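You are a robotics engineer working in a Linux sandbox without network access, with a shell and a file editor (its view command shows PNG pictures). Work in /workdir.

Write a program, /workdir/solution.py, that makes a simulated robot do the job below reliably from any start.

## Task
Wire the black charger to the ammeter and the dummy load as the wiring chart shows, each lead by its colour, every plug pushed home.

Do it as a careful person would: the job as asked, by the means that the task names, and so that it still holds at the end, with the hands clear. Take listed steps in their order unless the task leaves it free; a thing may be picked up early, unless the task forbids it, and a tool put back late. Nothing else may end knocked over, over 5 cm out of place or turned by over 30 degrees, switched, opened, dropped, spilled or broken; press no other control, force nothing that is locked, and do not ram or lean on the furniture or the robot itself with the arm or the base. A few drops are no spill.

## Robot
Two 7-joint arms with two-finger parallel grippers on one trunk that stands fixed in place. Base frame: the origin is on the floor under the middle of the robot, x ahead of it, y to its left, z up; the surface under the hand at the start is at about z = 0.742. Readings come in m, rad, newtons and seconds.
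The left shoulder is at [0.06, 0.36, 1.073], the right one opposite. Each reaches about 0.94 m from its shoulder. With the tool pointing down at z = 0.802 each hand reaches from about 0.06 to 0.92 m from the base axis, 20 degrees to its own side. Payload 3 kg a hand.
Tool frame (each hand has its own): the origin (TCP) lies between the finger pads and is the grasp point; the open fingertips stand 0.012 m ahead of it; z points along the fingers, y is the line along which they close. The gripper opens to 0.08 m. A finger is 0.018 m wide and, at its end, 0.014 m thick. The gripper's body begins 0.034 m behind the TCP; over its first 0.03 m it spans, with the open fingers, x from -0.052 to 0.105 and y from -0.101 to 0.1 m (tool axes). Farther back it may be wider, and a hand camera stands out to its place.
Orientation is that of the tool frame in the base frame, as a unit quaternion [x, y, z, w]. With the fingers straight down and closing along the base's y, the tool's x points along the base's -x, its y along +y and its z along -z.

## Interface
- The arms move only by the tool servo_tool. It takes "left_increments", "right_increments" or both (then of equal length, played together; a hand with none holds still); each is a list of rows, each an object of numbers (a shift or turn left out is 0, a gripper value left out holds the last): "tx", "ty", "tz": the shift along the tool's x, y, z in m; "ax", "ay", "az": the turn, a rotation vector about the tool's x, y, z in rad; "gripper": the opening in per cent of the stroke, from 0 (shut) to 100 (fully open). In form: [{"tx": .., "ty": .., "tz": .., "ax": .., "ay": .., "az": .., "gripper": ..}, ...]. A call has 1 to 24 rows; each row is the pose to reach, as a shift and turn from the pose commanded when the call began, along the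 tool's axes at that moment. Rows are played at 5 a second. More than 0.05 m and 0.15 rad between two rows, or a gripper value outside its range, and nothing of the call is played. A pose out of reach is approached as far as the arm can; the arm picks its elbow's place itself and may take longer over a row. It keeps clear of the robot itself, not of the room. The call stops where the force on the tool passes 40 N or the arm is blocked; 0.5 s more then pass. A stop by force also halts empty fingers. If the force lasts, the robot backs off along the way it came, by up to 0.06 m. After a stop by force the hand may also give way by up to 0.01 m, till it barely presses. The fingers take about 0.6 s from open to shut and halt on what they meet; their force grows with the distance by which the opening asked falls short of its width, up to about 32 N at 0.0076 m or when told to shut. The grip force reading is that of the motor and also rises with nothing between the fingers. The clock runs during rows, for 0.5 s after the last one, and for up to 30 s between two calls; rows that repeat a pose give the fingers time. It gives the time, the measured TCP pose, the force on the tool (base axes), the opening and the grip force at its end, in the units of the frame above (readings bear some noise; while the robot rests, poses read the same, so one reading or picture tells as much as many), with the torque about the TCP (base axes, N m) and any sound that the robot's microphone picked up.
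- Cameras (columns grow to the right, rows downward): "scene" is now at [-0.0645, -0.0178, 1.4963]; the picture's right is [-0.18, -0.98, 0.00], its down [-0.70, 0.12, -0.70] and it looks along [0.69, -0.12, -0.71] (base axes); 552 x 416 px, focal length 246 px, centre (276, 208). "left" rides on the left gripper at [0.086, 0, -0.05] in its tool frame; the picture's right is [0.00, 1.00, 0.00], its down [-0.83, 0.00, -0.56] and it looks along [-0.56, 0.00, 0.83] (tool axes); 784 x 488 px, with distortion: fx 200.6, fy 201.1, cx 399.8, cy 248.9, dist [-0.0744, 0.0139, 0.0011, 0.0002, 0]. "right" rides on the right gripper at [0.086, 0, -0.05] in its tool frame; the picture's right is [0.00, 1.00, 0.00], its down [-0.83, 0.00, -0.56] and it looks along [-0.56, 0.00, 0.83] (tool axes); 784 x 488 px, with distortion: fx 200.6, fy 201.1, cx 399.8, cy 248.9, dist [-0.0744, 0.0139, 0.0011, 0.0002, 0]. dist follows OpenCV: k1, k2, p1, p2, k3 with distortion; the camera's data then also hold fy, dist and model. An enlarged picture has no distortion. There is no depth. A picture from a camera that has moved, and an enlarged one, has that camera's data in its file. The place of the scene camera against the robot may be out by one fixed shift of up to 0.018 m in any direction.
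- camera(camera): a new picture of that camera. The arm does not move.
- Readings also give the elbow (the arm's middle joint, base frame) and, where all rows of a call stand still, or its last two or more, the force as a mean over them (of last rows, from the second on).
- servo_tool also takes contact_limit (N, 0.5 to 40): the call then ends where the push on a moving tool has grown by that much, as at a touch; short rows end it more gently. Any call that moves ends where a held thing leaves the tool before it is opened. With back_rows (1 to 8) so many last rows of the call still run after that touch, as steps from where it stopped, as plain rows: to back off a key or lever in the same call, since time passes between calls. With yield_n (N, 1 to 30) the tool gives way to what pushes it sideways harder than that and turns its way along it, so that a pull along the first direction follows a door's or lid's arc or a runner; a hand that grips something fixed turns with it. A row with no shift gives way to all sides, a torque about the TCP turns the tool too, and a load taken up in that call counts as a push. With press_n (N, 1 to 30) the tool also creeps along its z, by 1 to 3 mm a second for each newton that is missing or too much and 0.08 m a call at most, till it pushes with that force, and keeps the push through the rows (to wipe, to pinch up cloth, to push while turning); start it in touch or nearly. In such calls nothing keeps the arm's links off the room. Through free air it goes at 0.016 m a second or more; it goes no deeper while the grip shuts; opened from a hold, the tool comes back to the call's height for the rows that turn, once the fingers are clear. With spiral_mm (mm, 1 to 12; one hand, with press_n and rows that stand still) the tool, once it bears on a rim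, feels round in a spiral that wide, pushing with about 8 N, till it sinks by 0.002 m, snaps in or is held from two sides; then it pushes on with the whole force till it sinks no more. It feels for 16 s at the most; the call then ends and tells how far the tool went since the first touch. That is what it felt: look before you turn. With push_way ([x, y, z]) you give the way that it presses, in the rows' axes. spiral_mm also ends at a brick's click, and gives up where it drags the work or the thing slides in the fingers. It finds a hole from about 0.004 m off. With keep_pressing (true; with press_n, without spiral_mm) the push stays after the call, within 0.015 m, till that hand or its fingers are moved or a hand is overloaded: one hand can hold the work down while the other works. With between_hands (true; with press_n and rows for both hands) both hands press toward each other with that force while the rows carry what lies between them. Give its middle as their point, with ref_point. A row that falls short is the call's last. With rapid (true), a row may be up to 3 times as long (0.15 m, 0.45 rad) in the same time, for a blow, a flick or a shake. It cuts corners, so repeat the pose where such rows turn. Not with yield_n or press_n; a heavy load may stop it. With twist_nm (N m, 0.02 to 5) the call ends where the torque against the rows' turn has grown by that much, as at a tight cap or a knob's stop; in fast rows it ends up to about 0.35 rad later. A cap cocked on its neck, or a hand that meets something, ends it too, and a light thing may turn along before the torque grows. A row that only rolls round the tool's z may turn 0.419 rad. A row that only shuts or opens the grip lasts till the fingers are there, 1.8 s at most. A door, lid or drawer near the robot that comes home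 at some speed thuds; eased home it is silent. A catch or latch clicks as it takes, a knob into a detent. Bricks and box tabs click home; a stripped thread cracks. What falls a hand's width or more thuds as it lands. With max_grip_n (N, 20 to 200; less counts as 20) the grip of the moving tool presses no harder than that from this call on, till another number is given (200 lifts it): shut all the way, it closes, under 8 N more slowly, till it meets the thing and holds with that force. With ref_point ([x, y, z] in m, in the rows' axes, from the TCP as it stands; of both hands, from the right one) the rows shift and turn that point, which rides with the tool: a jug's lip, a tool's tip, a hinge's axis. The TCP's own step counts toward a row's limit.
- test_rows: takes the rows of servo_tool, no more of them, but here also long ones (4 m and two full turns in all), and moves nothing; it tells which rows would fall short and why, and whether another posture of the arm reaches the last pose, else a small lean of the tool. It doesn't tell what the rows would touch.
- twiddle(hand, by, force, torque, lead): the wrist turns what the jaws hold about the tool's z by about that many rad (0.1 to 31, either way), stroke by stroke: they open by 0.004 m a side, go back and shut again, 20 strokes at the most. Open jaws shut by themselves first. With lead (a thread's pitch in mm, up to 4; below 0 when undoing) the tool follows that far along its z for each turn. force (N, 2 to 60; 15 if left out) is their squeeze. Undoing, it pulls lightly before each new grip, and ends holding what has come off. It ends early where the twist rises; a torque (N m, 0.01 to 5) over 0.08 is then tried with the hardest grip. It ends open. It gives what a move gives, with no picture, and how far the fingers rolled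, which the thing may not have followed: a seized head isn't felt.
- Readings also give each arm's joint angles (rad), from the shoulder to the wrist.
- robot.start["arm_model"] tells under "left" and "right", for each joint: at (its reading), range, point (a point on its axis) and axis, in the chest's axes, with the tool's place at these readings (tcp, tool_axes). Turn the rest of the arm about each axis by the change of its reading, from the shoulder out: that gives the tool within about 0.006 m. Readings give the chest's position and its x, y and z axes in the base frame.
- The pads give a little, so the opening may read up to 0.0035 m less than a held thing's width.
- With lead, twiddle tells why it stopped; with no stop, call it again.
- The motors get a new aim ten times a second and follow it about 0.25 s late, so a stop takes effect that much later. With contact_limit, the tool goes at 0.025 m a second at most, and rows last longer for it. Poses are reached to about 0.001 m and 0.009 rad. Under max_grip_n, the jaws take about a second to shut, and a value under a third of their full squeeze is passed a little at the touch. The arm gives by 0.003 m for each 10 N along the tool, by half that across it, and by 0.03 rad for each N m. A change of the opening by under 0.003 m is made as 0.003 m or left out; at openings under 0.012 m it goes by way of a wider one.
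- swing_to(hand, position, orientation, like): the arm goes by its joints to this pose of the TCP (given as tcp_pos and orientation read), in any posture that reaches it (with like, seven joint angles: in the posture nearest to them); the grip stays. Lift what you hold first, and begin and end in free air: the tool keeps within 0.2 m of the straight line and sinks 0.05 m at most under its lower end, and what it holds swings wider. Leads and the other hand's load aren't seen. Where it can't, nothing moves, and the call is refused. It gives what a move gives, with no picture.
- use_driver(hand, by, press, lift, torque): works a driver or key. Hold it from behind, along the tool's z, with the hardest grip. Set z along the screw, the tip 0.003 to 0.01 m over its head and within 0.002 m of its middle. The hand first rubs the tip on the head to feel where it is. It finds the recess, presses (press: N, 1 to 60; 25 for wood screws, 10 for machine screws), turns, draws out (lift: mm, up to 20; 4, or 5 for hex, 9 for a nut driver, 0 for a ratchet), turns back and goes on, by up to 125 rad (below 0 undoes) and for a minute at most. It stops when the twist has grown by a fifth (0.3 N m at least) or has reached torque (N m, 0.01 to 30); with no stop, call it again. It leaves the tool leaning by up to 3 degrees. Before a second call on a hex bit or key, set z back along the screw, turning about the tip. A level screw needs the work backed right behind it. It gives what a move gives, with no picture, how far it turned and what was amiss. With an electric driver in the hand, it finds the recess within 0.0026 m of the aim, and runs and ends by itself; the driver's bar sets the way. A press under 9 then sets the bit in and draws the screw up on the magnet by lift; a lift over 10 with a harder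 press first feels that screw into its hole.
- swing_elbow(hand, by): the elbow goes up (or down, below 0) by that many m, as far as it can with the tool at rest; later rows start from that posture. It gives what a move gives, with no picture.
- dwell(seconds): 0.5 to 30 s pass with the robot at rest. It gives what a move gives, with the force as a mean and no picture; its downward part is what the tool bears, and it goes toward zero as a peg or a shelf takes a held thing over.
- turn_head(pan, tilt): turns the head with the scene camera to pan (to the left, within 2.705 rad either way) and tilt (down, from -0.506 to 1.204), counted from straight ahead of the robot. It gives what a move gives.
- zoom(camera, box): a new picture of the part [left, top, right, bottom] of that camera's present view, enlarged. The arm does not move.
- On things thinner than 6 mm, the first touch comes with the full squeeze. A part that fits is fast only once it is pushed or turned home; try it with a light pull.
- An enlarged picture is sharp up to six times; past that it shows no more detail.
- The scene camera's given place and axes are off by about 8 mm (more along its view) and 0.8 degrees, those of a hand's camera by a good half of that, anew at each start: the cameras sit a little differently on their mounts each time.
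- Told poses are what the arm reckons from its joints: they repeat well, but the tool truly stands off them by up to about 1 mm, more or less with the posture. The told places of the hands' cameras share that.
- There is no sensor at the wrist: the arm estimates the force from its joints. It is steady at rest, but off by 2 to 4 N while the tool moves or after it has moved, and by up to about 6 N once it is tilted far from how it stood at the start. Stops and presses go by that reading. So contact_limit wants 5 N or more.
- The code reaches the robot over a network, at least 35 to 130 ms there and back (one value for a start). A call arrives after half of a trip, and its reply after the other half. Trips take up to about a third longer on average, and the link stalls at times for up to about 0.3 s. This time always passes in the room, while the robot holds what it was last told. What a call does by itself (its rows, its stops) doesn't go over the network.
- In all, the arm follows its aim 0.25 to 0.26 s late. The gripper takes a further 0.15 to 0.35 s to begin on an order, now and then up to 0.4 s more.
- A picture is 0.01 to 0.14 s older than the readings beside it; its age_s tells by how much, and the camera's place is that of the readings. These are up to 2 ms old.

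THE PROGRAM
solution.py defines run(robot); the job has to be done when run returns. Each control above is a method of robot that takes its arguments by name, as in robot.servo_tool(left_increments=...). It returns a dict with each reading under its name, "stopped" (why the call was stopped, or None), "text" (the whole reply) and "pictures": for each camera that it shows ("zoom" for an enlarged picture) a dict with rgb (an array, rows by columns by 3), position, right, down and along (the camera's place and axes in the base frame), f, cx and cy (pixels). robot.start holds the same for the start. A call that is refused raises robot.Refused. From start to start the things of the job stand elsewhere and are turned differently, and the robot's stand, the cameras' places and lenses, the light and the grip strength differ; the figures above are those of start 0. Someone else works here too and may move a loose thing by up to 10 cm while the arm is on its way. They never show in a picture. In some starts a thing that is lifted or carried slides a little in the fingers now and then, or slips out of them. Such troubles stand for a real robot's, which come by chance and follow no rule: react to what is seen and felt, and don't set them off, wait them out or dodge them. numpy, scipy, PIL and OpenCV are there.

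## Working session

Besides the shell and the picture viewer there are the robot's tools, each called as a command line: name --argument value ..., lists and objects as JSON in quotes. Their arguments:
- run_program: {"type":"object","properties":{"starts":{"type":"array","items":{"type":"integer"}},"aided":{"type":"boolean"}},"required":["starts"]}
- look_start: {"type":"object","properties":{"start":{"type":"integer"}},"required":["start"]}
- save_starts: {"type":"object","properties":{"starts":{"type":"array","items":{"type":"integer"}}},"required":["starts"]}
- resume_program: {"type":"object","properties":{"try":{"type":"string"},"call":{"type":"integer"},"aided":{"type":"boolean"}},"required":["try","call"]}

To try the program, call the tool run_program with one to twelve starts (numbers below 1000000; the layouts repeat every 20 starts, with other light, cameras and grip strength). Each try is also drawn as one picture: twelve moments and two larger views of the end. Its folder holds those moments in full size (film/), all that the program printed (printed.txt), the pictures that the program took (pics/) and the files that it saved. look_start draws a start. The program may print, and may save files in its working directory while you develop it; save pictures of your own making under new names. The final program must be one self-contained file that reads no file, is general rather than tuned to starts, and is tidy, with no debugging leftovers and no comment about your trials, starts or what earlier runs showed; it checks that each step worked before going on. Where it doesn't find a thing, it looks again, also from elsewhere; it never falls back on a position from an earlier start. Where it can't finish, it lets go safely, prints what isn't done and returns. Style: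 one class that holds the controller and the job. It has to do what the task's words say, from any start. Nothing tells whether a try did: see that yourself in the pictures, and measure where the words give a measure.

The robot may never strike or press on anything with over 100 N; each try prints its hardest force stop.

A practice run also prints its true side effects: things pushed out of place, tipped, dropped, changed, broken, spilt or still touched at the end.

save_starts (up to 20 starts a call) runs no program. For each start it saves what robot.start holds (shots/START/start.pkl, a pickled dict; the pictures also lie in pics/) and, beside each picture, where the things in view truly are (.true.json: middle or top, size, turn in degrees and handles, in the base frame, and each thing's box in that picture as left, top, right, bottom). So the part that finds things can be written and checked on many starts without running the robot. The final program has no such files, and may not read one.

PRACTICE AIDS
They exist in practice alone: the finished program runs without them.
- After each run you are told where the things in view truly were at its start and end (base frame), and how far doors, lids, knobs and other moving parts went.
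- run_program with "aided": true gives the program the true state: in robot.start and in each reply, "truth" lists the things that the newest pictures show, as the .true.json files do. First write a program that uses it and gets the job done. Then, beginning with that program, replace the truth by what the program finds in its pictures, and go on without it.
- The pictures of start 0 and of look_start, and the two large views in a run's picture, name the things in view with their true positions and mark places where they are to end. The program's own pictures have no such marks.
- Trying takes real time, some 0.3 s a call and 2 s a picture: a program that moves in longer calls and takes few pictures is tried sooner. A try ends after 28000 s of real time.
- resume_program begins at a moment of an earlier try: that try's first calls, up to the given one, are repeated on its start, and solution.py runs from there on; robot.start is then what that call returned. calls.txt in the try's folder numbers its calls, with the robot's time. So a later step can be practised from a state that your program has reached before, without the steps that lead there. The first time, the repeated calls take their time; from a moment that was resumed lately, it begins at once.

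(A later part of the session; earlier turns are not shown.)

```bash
s=s.replace("centre = np.array([xs[0] + row * step, ys[0] + col * step, TABLE + PLUG_HALF])","centre = corner + np.array([row, col, 0]) * 0.001")
s=s.replace('''                x, misfit = min(fits, key=lambda fit: fit[1])
                if misfit < 0.45:
                    found.append(Rec(colour=colour, at=self.lying(x)[0], yaw=self.wrap(x[2]), misfit=misfit))
        return sorted(found, key=lambda plug: plug.misfit)''','''                plugs = [Rec(colour=colour, at=self.lying(x)[0], yaw=self.wrap(x[2]), misfit=misfit) for x, misfit in fits]
                for plug in plugs:
                    plug.doubt = plug.misfit + 0.3 * (1 - self.has_cable(view, plug))
                found.append(min(plugs, key=lambda p: p.doubt))
        return sorted((plug for plug in found if plug.doubt < 0.45), key=lambda p: p.doubt)''')
s=s.replace("guesses[:12]","guesses[:20]")
open(p,'w').write(s)
E
cat > dev/tail_final.py <<'E'


def run(robot):
    Wiring(robot).run()
E
cat > dev/tail_dev.py <<'E'


import pickle, time, traceback
np.set_printoptions(precision=4, suppress=True, linewidth=220)
AIDED_HOLD = True
class Dev(Wiring):
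    nv = 0; truth = []
    def log(self, *a): print('[%6.1f]' % self.reading['time_s'], *a, flush=True)
    def keep(self, tag, view, **extra):
        Dev.nv += 1
        d = dict(view.__dict__); d['rgb'] = cv2.imencode('.png', view.rgb.astype(np.uint8)[..., ::-1])[1].tobytes()
        pickle.dump(dict(view=d, mount=dict(self.mount), white=dict(self.white), places=dict(self.places), seated=set(self.seated), truth=self.truth,
                         nominal=(self.nominal_at, self.nominal_axes), reading={k: v for k, v in self.reading.items() if k.startswith(('left', 'right'))}, **extra), open('v%03d_%s.pkl' % (Dev.nv, tag), 'wb'))
    def picture(self, hand):
        v = super().picture(hand); self.keep(self.tag, v); return v
    def close_up(self, hand, points, margin):
        v = super().close_up(hand, points, margin); self.keep(self.tag + 'Z', v, points=points); return v
    def __init__(self, robot):
        outer = self
        class R:
            Refused = robot.Refused; start = robot.start
            def __getattr__(s, n):
                def f(**k):
                    r = getattr(robot, n)(**k)
                    if n in ('camera', 'zoom'): outer.truth = r.get('truth', [])
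                    if n == 'test_rows' and 'fall short' in r['text']: outer.log('   test:', r['text'][:150])
                    if n == 'servo_tool':
                        ex = [x for x in r['text'].split('\n') if not x.startswith(('left', 'right', 'chest', 'head', 'time'))]
                        if ex: outer.log('   *', ' | '.join(x.split('; the commanded')[0][:110] for x in ex))
                    return r
                return f
        self.tag = 'x'
        super().__init__(R())
    def true_plugs(self, colour): return [t for t in self.truth if t['name'] == colour + ' banana plug']
    def err(self, p):
        T = self.true_plugs(p.colour); c = p.at - 0.0125 * self.heading(p.yaw)
        return min(((c - t['centre']) for t in T), key=np.linalg.norm)[:2] * 1000 if T else np.zeros(2)
    def find_devices(self):
        self.tag = 'dev'; super().find_devices(); self.log('devices', self.places)
    def calibrate(self):
        self.tag = 'cal'; super().calibrate(); self.log('calibrated', self.places, self.mount)
        S = self.S; r = np.array([(self.project(s.view, self.socket(s.device, s.colour)) - s.pixel) * s.metres * 1000 for s in S])
        self.log('  n', len(S), 'rms mm', np.sqrt((r ** 2).mean(0)), 'max', np.abs(r).max())
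    def adjust(self, S): self.S = S; super().adjust(S)
    def look_round(self, attempt=0):
        self.tag = 'ov'; super().look_round(attempt)
        self.log('look', attempt, ' '.join('%s(%.3f,%.3f,%d|%.2f e%.0f)' % (p.colour[0], *p.at[:2], np.degrees(p.yaw), p.doubt, np.linalg.norm(self.err(p))) for p in self.loose),
                 [(t['centre'], t['yaw']) for t in self.truth if t['name'] == 'tested charger'])
    def next_move(self, colour):
        t = time.time(); m = super().next_move(colour)
        if m: self.log('MOVE', m.act.__name__, colour, m.hand, getattr(m, 'device', ''), 'cost %.2f' % m.cost, [np.r_[p[:3], np.degrees(p[3:])].round(3).tolist() for p in m.path], '%.1fs' % (time.time() - t))
        else: self.log('no move for', colour)
        return m
    def pick(self, move):
        self.tag = 'pick'; h = super().pick(move)
        self.log('  picked', 'err', self.err(move.plug).round(1), 'hold', h * [1000, 1000, 57.3], 'w', self.opening(move.hand), 'grip', self.reading[move.hand + '_grasp_force'])
        return h
    def true_hold(self, hand, colour):
        pose = self.here(hand); T = self.true_plugs(colour)
        if not T: return None
        t = min(T, key=lambda t: np.linalg.norm(t['centre'] - pose[:3])); pitch = rad(t['tilt'] - 90)
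        F = Rotation.from_euler('ZX', [pose[3], pose[5]]).as_matrix(); c = F.T @ (t['centre'] - pose[:3]); pitch /= np.cos(pose[5])
        sh = c + 0.0125 * np.array([np.cos(pitch), 0, np.sin(pitch)])
        return np.array([sh[0] * np.cos(pitch) + sh[2] * np.sin(pitch), -sh[0] * np.sin(pitch) + sh[2] * np.cos(pitch), pose[4] - pitch]), c[1]
    def measure_hold(self, hand, colour, hold):
        self.tag = 'hold'
        v = self.close_up(hand, self.here(hand)[:3], 0.02)
        th = self.true_hold(hand, colour)
        self.log('  hold was', hold * [1000, 1000, 57.3], 'true', th and (th[0] * [1000, 1000, 57.3]).round(1), th and round(th[1] * 1000, 1), 'w', self.opening(hand))
        return th[0] if th and abs(th[0][2] - hold[2]) > rad(2.5) else hold
    def log_insert(self, hand, seat, snapped, short):
        F = Rotation.from_euler('Z', seat[3]).as_matrix()
        self.log('  INSERT snapped', snapped, 'off', (F.T @ (self.here(hand) - seat)[:3] * 1000).round(1), 'F', (F.T @ self.force(hand)).round(1))
    def rake(self, move):
        self.log('  rake beyond', move.beyond); super().rake(move)

def run(robot):
    try: Dev(robot).run()
    except Exception: traceback.print_exc(); print(traceback.format_exc())
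    print('\n' * 3000 + 'end')
E
cat > dev/build.sh <<'E'
#!/bin/bash
cd /workdir/dev
{ cat p_head.py; echo "class Wiring:"; cat p_motion.py p_vision.py p_job.py tail_${1:-dev}.py; } > ../solution.py
python3 -m py_compile ../solution.py && echo built ${1:-dev}
E
chmod +x dev/build.sh; dev/build.sh
cat > dev/t_dev.py <<'E'
import sys,pickle,time,glob
sys.path.insert(0,'/workdir/dev'); from cam import load
exec(open('/workdir/solution.py').read())
class Fake:
    Refused=Exception
    def __init__(s,n): s.start=pickle.load(open(f'/workdir/shots/{n%20}/start.pkl','rb'))
if __name__=='__main__':
  for s in (1,8,13,17):
    j=Wiring(Fake(s)); d=f'/workdir/runs/007_start{s}/pics/'
    v=j.view_of('right',load(d+'003_right')); j.balance_white(v); z=j.view_of('right',load(d+'004_zoom'))
    for k in DEVICES:
        p=j.spot_device(z,k); print(k,p,end=' ')
        if p is not None: j.places[k]=p
    print()
    for n in ('007_right','008_zoom'):
        w=j.view_of('right',load(d+n)); print(n,[(q.device[0]+q.colour[0],(q.point*1000).round(1)[1:].tolist()) for q in j.sight_rings(w,j.places,0.012)])
    t=time.time(); print([(p.colour[0],p.at[:2].round(3).tolist(),round(np.degrees(p.yaw)),round(p.misfit,2),round(p.doubt,2)) for p in j.find_plugs(v,list(CHART),(0.58,0.05),(0.26,0.5))],time.time()-t)
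E
python3 dev/t_dev.py
```

```text
built dev
charger [0.6944 0.094  0.784  0.135 ] ammeter [ 0.7019 -0.0793  0.784   0.0154] load [ 0.7037 -0.2549  0.784   0.0083] 
007_right [('cg', [136.8, 783.7]), ('cb', [93.8, 783.9]), ('cr', [50.9, 783.8]), ('ar', [-54.8, 784.1]), ('ay', [-102.9, 783.9]), ('ly', [-210.5, 784.4]), ('lg', [-254.7, 784.6]), ('lb', [-299.2, 784.9])]
008_zoom [('cg', [137.2, 783.3]), ('cb', [94.3, 783.3]), ('cr', [51.2, 783.4]), ('ar', [-54.6, 783.8]), ('ay', [-102.7, 783.6]), ('ly', [-210.3, 784.0]), ('lg', [-254.8, 784.3]), ('lb', [-299.3, 784.6])]
[('y', [0.571, -0.089], -83, 0.08, 0.08), ('y', [0.617, -0.083], -83, 0.09, 0.09), ('r', [0.482, -0.159], 80, 0.11, 0.11), ('g', [0.449, -0.022], -71, 0.13, 0.13), ('r', [0.527, -0.167], 79, 0.13, 0.13), ('g', [0.492, -0.007], -70, 0.16, 0.16), ('b', [0.585, -0.201], 61, 0.21, 0.21), ('b', [0.625, -0.226], 58, 0.22, 0.22), ('b', [0.716, 0.178], -148, 0.32, 0.32), ('r', [0.588, 0.373], -83, 0.33, 0.34), ('y', [0.588, 0.319], 42, 0.34, 0.34), ('b', [0.334, 0.019], -43, 0.36, 0.36), ('y', [0.495, 0.297], -87, 0.32, 0.44)] 1.7015540599822998
charger [0.5963 0.2469 0.784  0.0669] ammeter [0.6524 0.0846 0.784  0.0033] load [ 0.6521 -0.0888  0.784   0.0017] 
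007_right [('cb', [245.1, 782.9]), ('cr', [200.8, 782.7]), ('ar', [106.2, 783.2]), ('ay', [58.7, 783.0]), ('ly', [-46.8, 783.2]), ('lg', [-90.0, 783.2]), ('lb', [-132.6, 783.1])]
008_zoom [('cb', [245.7, 782.3]), ('cr', [201.3, 782.5]), ('ar', [106.5, 782.9]), ('ay', [58.9, 782.6]), ('ly', [-46.7, 782.9]), ('lg', [-89.8, 782.9]), ('lb', [-132.6, 782.9])]
[('r', [0.393, 0.042], 87, 0.08, 0.08), ('y', [0.537, 0.11], -129, 0.08, 0.08), ('r', [0.439, 0.039], 86, 0.1, 0.1), ('y', [0.502, 0.139], -129, 0.1, 0.1), ('b', [0.506, -0.086], 114, 0.19, 0.19), ('g', [0.499, 0.247], -82, 0.2, 0.2), ('g', [0.544, 0.254], -82, 0.22, 0.22), ('b', [0.483, 0.456], -173, 0.23, 0.23), ('b', [0.547, -0.068], 114, 0.25, 0.25), ('y', [0.456, 0.497], 74, 0.27, 0.27), ('b', [0.461, 0.457], 180, 0.26, 0.29), ('y', [0.545, 0.487], 51, 0.28, 0.29), ('y', [0.454, 0.46], -83, 0.32, 0.32), ('b', [0.343, 0.001], 83, 0.33, 0.38), ('b', [0.82, -0.144], 179, 0.37, 0.41)] 2.095651626586914
charger [0.7096 0.1869 0.784  0.1594] ammeter [0.6551 0.0229 0.784  0.0155] load [ 0.6561 -0.15    0.784   0.0021] 
007_right [('cg', [227.8, 783.6]), ('cb', [185.5, 783.5]), ('cr', [143.0, 783.8]), ('ar', [45.7, 784.5]), ('ay', [-1.0, 784.0]), ('ly', [-105.7, 784.0]), ('lg', [-148.7, 784.3]), ('lb', [-191.8, 784.4])]
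008_zoom [('cg', [227.9, 783.2]), ('cb', [185.5, 783.2]), ('cr', [143.0, 783.4]), ('ar', [45.7, 784.1]), ('ay', [-1.0, 783.7]), ('ly', [-105.7, 783.9]), ('lg', [-148.8, 784.1]), ('lb', [-191.8, 784.4])]
[('y', [0.615, 0.06], -118, 0.08, 0.08), ('y', [0.575, 0.081], -118, 0.09, 0.09), ('r', [0.412, -0.049], 83, 0.09, 0.09), ('r', [0.457, -0.055], 82, 0.1, 0.1), ('g', [0.408, 0.008], -75, 0.11, 0.11), ('g', [0.452, 0.02], -75, 0.14, 0.14), ('b', [0.588, -0.025], 102, 0.22, 0.22), ('b', [0.85, -0.168], 2, 0.24, 0.24), ('b', [0.633, -0.015], 102, 0.25, 0.25), ('b', [0.516, 0.402], 9, 0.26, 0.27), ('r', [0.545, 0.471], -85, 0.28, 0.28), ('b', [0.458, 0.398], 179, 0.29, 0.3), ('y', [0.541, 0.421], 46, 0.31, 0.31), ('b', [0.477, 0.396], -172, 0.33, 0.33), ('b', [0.342, -0.015], -81, 0.31, 0.38), ('b', [0.732, 0.279], -139, 0.38, 0.38), ('y', [0.451, 0.398], -85, 0.31, 0.4), ('b', [0.342, 0.005], 83, 0.39, 0.41), ('b', [0.348, 0.25], 95, 0.42, 0.42)] 2.260289192199707
charger [0.6628 0.2019 0.784  0.223 ] ammeter [ 0.7042  0.0271  0.784  -0.0028] load [ 0.7035 -0.1486  0.784  -0.0036] 
007_right [('cg', [245.6, 785.2]), ('cb', [202.2, 785.0]), ('cr', [158.7, 785.1]), ('ar', [50.7, 785.1]), ('ay', [2.4, 785.0]), ('ly', [-104.8, 784.8]), ('lg', [-148.9, 784.7]), ('lb', [-193.0, 784.8])]
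008_zoom [('cg', [245.8, 785.0]), ('cb', [202.2, 784.8]), ('cr', [158.8, 784.9]), ('ar', [50.9, 785.0]), ('ay', [2.6, 784.8]), ('ly', [-104.8, 784.6]), ('lg', [-148.8, 784.6]), ('lb', [-192.8, 784.5])]
[('r', [0.497, -0.129], 113, 0.12, 0.12), ('y', [0.63, 0.057], -96, 0.12, 0.13), ('y', [0.677, 0.052], -95, 0.12, 0.14), ('r', [0.539, -0.11], 113, 0.14, 0.14), ('g', [0.482, 0.088], -124, 0.16, 0.16), ('g', [0.52, 0.062], -125, 0.19, 0.19), ('y', [0.594, 0.436], 41, 0.29, 0.29), ('b', [0.593, -0.108], 124, 0.29, 0.29), ('b', [0.566, 0.418], 6, 0.28, 0.3), ('b', [0.631, -0.083], 125, 0.31, 0.31), ('r', [0.596, 0.491], -85, 0.33, 0.33), ('y', [0.5, 0.416], -87, 0.34, 0.36), ('y', [0.501, 0.415], -84, 0.35, 0.37)] 1.420231580734253
```

```bash
cd /workdir && ls -la . dev runs && cat dev/build.sh && cat dev/p_head.py && cat dev/p_motion.py
```

```text
.:
total 96
drwxr-xr-x  8 agent agent  4096 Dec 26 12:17 .
drwxr-xr-x 22 root  root   4096 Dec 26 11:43 ..
drwxr-xr-x  2 agent agent  4096 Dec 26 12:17 __pycache__
drwxr-xr-x  2 agent agent  4096 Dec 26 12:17 dev
drwxr-xr-x  2 agent agent  4096 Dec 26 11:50 pics
drwxr-xr-x 11 agent agent  4096 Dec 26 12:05 runs
drwxr-xr-x 22 agent agent  4096 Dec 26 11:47 shots
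-rw-r--r--  1 agent agent 58095 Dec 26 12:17 solution.py
drwxr-xr-x  3 agent agent  4096 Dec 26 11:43 start0
-rw-r--r--  1 agent agent   360 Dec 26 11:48 tr.py

dev:
total 104
drwxr-xr-x 2 agent agent  4096 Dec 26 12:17 .
drwxr-xr-x 8 agent agent  4096 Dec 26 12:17 ..
-rw-r--r-- 1 agent agent  2591 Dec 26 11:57 base.py
-rwxr-xr-x 1 agent agent   203 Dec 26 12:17 build.sh
-rw-r--r-- 1 agent agent  1149 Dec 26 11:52 cam.py
-rw-r--r-- 1 agent agent  1766 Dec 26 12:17 p_head.py
-rw-r--r-- 1 agent agent 21255 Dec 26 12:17 p_job.py
-rw-r--r-- 1 agent agent 10614 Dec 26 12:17 p_motion.py
-rw-r--r-- 1 agent agent 19297 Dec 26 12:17 p_vision.py
-rw-r--r-- 1 agent agent   550 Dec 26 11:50 sheet.py
-rw-r--r-- 1 agent agent   986 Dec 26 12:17 t_dev.py
-rw-r--r-- 1 agent agent  2007 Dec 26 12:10 t_vis.py
-rw-r--r-- 1 agent agent  5149 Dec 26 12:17 tail_dev.py
-rw-r--r-- 1 agent agent    42 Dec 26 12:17 tail_final.py

runs:
total 44
drwxr-xr-x 11 agent agent 4096 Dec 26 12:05 .
drwxr-xr-x  8 agent agent 4096 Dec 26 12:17 ..
drwxr-xr-x  3 agent agent 4096 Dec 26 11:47 002_start1
drwxr-xr-x  4 agent agent 4096 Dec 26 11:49 003_start1
drwxr-xr-x  4 agent agent 4096 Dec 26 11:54 004_start1
drwxr-xr-x  4 agent agent 4096 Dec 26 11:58 005_start1
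drwxr-xr-x  4 agent agent 4096 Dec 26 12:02 006_start1
drwxr-xr-x  4 agent agent 4096 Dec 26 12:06 007_start1
drwxr-xr-x  4 agent agent 4096 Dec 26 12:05 007_start13
drwxr-xr-x  4 agent agent 4096 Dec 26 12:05 007_start17
drwxr-xr-x  4 agent agent 4096 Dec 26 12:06 007_start8
#!/bin/bash
cd /workdir/dev
{ cat p_head.py; echo "class Wiring:"; cat p_motion.py p_vision.py p_job.py tail_${1:-dev}.py; } > ../solution.py
python3 -m py_compile ../solution.py && echo built ${1:-dev}
"""Wires the charger to the ammeter and the dummy load with four banana leads."""
from functools import lru_cache
from types import SimpleNamespace as Rec

import cv2
import numpy as np
from scipy.optimize import least_squares
from scipy.spatial.transform import Rotation

rad = np.radians
UP = np.array([0.0, 0.0, 1.0])

TABLE = 0.742
SOCKET_HEIGHT = 0.042

# The wiring chart: every lead joins the two sockets of its own colour.
CHART = {
    "red": ("charger", "ammeter"),
    "yellow": ("ammeter", "load"),
    "black": ("charger", "load"),
    "green": ("charger", "load"),
}
# Width, depth and height of each case, and how far left of its middle the sockets sit.
DEVICES = {
    "charger": Rec(size=(0.150, 0.255, 0.089), sockets={"green": 0.044, "black": 0.0, "red": -0.044}),
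    "ammeter": Rec(size=(0.106, 0.110, 0.112), sockets={"red": 0.024, "yellow": -0.024}),
    "load": Rec(size=(0.150, 0.130, 0.092), sockets={"yellow": 0.044, "green": 0.0, "black": -0.044}),
}
RING_RADIUS = 0.0075

# A plug is measured from its shoulder, the face that meets the panel.
PIN, BODY, TAIL, PLUG_HALF = 0.0155, 0.030, 0.0105, 0.0065

HANDS = ("left", "right")
SIDE = {"left": 1, "right": -1}
SHOULDER = np.array([0.06, 0.36, 1.073])
FINGERS_DOWN = np.diag([-1.0, 1.0, -1.0])
GRIP_BACK = 0.021     # the tool's middle grips this far behind a plug's shoulder
GRIP_OPEN = 0.027     # opening with which the fingers go round a plug
HOVER = 0.085         # the last look at a plug is taken from this far above the grip
LEAD_REACH = 0.40     # a plug is never laid farther than this from its seated twin
RAKE_BACK = 0.018
PUSH = 27             # newtons that send a plug home


class Setback(Exception):
    """A step didn't work; the job looks afresh and plans again."""


    """A pose is x, y, z of the tool, then its yaw, its tilt (fingers leaning forward, away from the
    hand's camera) and its roll about the forward direction."""

    def __init__(self, robot):
        self.robot = robot
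        self.reading = robot.start
        self.mount = {hand: np.zeros(6) for hand in HANDS}
        self.white = {hand: np.ones(3, np.float32) for hand in HANDS}
        self.nominal_at, self.nominal_axes, self.aim = {}, {}, {}
        for hand in HANDS:
            at, axes = self.tool(hand)
            view = self.view_of(hand, robot.start["pictures"][hand])
            self.nominal_at[hand] = axes.T @ (view.told_at - at)
            self.nominal_axes[hand] = axes.T @ view.told_axes
            self.aim[hand] = np.array([*at, np.arctan2(-axes[1, 0], -axes[0, 0]), 0.0, 0.0])
        self.places = {}
        self.loose = []
        self.seated = set()
        self.failures = {}
        self.watcher = "right"
        self.clutter = None
        self.random = np.random.default_rng(0)

    # ------------------------------------------------------------------ arms

    def tool(self, hand):
        return np.array(self.reading[hand + "_tcp_pos"]), Rotation.from_quat(self.reading[hand + "_orientation"]).as_matrix()

    def opening(self, hand):
        return self.reading[hand + "_gripper_width"]

    def force(self, hand):
        return np.array(self.reading[hand + "_force"])

    @staticmethod
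    def axes_of(pose):
        return Rotation.from_euler("ZXY", [pose[3], pose[5], -pose[4]]).as_matrix() @ FINGERS_DOWN

    @staticmethod
    def shifted(pose, shift):
        return pose + np.append(shift, np.zeros(3))

    @staticmethod
    def raised(pose, z):
        return np.array([*pose[:2], z, *pose[3:]])

    @staticmethod
    def between(poses, step, turn):
        """The poses along a path, at most a step and a turn apart."""
        out = []
        for a, b in zip(poses, poses[1:]):
            count = int(max(1, np.ceil(np.linalg.norm((b - a)[:3]) / step), np.ceil(np.abs((b - a)[3:]).sum() / turn)))
            out += [a + (b - a) * k / count for k in range(1, count + 1)]
        return out

    def rows(self, hand, poses, **extra):
        at, axes = self.tool(hand)
        return [dict(zip(("tx", "ty", "tz", "ax", "ay", "az"),
                         map(float, [*(axes.T @ (pose[:3] - at)), *Rotation.from_matrix(axes.T @ self.axes_of(pose)).as_rotvec()])),
                     **extra) for pose in poses]

    def servo(self, hand, rows, **options):
        self.reading = self.robot.servo_tool(**{hand + "_increments": rows}, **options)
        return self.reading["stopped"]

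    def here(self, hand):
        """The measured pose, with its yaw counted on from the last one aimed at."""
        at, axes = self.tool(hand)
        yaw, roll, tilt = Rotation.from_matrix(axes @ FINGERS_DOWN).as_euler("ZXY")
        return np.array([*at, self.aim[hand][3] + self.wrap(yaw - self.aim[hand][3]), -tilt, roll])

    def move(self, hand, *path, step=0.04, opening=None, touch=None):
        """Goes through the poses. With touch (N) it ends at a contact and tells so; any other stop is a setback."""
        poses = self.between([self.here(hand), *path], step, 0.125)
        extra = {} if opening is None else {"gripper": opening / 0.08 * 100}
        options = {} if touch is None else {"contact_limit": touch}
        while poses:
            batch, poses = poses[:23], poses[23:]
            stopped = self.servo(hand, self.rows(hand, batch + batch[-1:] * (not poses), **extra), **options)
            self.aim[hand] = batch[len(batch) // 2]
            self.aim[hand] = self.here(hand)
            if stopped and touch and "force" in stopped:
                return True
            if stopped:
                raise Setback(f"the {hand} arm {stopped}")
            if np.abs(self.aim[hand] - batch[-1])[:3].max() > 0.02 or np.abs(self.aim[hand] - batch[-1])[3:].max() > 0.1:
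                raise Setback(f"the {hand} arm fell short of its aim")
        return False

    def settle(self, hand, pose):
        """Takes out the last millimetre of a move."""
        for _ in range(3):
            error = np.abs(self.here(hand) - pose)
            if error[:3].max() < 0.0006 and error[3:].max() < 0.01:
                break
            self.move(hand, pose)

    def grip(self, hand, opening):
        self.servo(hand, [{"gripper": opening / 0.08 * 100}] * 2)

    def press(self, hand, way, newtons, seconds, **options):
        """Pushes along a direction of the base frame; tells whether a snap was heard."""
        way = self.tool(hand)[1].T @ way
        self.servo(hand, [{}] * int(5 * seconds), press_n=newtons, push_way=way.tolist(), **options)
        return "snap" in self.reading["text"]

    def picture(self, hand):
        return self.view_of(hand, self.robot.camera(camera=hand)["pictures"][hand])

    def close_up(self, hand, points, margin):
        """An enlarged picture of the surroundings of some points."""
        at, axes = self.tool(hand)
        view = self.view_of(hand, self.robot.start["pictures"][hand])
        view.told_at, view.told_axes = at + axes @ self.nominal_at[hand], axes @ self.nominal_axes[hand]
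        around = np.reshape(points, (-1, 1, 3)) + margin * np.vstack([np.eye(3), -np.eye(3)])
        pixels = self.project(view, around.reshape(-1, 3))
        size = np.array(view.rgb.shape[1::-1])
        half = size / 2 * np.clip((np.ptp(pixels, axis=0) / size).max(), 1 / 6, 0.6)
        middle = np.clip((pixels.min(0) + pixels.max(0)) / 2, half, size - half)
        box = [int(v) for v in (*np.ceil(middle - half), *np.floor(middle + half))]
        return self.view_of(hand, self.robot.zoom(camera=hand, box=box)["pictures"]["zoom"])

    # ------------------------------------------------------------------ reach and clearance

    def stretch(self, hand, pose):
        """Distance from the shoulder to the wrist, and the wrist's bearing from the shoulder."""
        along = self.axes_of(pose)[:, 2]
        arm = pose[:3] - 0.207 * along - SHOULDER * [1, SIDE[hand], 1]
        return np.hypot(arm @ along, np.linalg.norm(np.cross(arm, along)) - 0.088), np.arctan2(arm[1], arm[0])

    def within_reach(self, hand, pose):
        """The pose with its yaw in the range of this hand's last joint, or None if it is out of reach."""
        length, bearing = self.stretch(hand, pose)
        middle = bearing - SIDE[hand] * rad(45)
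        turn = self.wrap(pose[3] - middle)
        if length > 0.695 or abs(turn) > rad(152):
            return None
        return np.array([*pose[:3], middle + turn, *pose[4:]])

    def arm_follows(self, hand, path):
        poses = self.between([self.here(hand), *path], 1.0, 1.2)
        try:
            return "fall short" not in self.robot.test_rows(**{hand + "_increments": self.rows(hand, poses)})["text"]
        except self.robot.Refused:
            return False

    @staticmethod
    @lru_cache(None)
    def hand_points(opening):
        """Points on the fingers, and on the rest of the hand and wrist, in the tool's frame."""
        def block(xs, ys, zs):
            return np.stack(np.meshgrid(xs, ys, zs), -1).reshape(-1, 3)

        span = np.linspace
        fingers = [block(span(-0.009, 0.009, 4), side * (opening / 2 + np.array(ys)), [z]) for side in (-1, 1)
                   for z, ys in ((0.012, (0, 0.007, 0.014)), (0.005, (0, 0.014)), (-0.002, (0, 0.015)), (-0.01, (0, 0.018)),
                                 (-0.018, (0.006, 0.022)), (-0.026, (0.006, 0.026)))]
        palm = block(span(-0.019, 0.019, 5), span(-0.101, 0.101, 35), [-0.034])
        flanks = [block([-x, x], span(-0.101, 0.101, 21), [z]) for x, z in ((0.019, -0.044), (0.019, -0.054), (0.02, -0.064), (0.025, -0.08), (0.032, -0.1))]
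        back = block(span(-0.052, -0.022, 7), span(-0.025, 0.025, 7), [-0.045, -0.06, -0.08])
        camera = [block([x], span(-0.018, 0.018, 5), [z]) for x, z in ((0.1, -0.054), (0.106, -0.064), (0.088, -0.06), (0.075, -0.068))]
        angles = span(0, 2 * np.pi, 20, endpoint=False)
        wrist = [np.stack([r * np.cos(angles), r * np.sin(angles), np.full(20, z)], 1) for r, z in ((0.046, -0.1), (0.05, -0.15), (0.06, -0.2))]
        return np.vstack(fingers), np.vstack([palm, *flanks, back, *camera, *wrist])

    def seated_plug(self, device, colour):
        return Rec(colour=colour, at=self.socket(device, colour), yaw=self.places[device][3])

    def clearance(self, pose, opening, ignore=(), seated=None):
        """The hand's least distance from the cases, the plugs and (fingers apart) the bench."""
        axes = self.axes_of(pose)
        fingers, rest = (pose[:3] + part @ axes.T for part in self.hand_points(opening))
        points = np.vstack([fingers, rest])
        least = min(rest[:, 2].min() - TABLE, *(self.case_distance(device, points).min() for device in self.places))
        points = points[points[:, 2] < TABLE + SOCKET_HEIGHT + 0.03]
        plugs = [self.seated_plug(*key) for key in (self.seated if seated is None else seated)]
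        for plug in plugs + [p for p in self.loose if not any(p is other for other in ignore)]:
            if len(points) and np.linalg.norm(plug.at - pose[:3]) < 0.18:
                ahead = self.heading(plug.yaw)
                for middle, half in ((-BODY / 2, (BODY / 2, PLUG_HALF, PLUG_HALF)), (-0.0125, (0.028, 0.003, 0.003))):
                    least = min(least, self.box_distance(points, plug.at + middle * ahead, plug.yaw, np.array(half)).min())
        return least

    def route(self, hand, start, goal, opening, ignore=()):
        """Poses that lead from start to goal: up, across at the lowest free height, and down."""
        for height in (0.075, 0.10, 0.13, 0.17):
            a, b = (self.raised(pose, max(pose[2], TABLE + height)) for pose in (start, goal))
            if all(self.clearance(pose, opening, ignore) > 0.012 for pose in self.between([a, b], 0.02, 0.15)[:-1]):
                break
        return [a, b, goal]

    def travel(self, hand, goal, opening=None, step=0.04):
        """Takes a hand to a pose, with the other hand out of its way."""
        self.park(HANDS[1 - HANDS.index(hand)])
        width = round(max(self.opening(hand), opening or 0), 3)
        self.move(hand, *self.route(hand, self.here(hand), goal, width), opening=opening, step=step)

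    def park(self, hand):
        goal = np.array([0.36, SIDE[hand] * 0.52, 1.05, 0, 0, 0])
        now = self.here(hand)
        if np.abs(now - goal).max() > 0.02:
            self.move(hand, self.raised(now, max(now[2], TABLE + 0.15)), goal, step=0.048)
```

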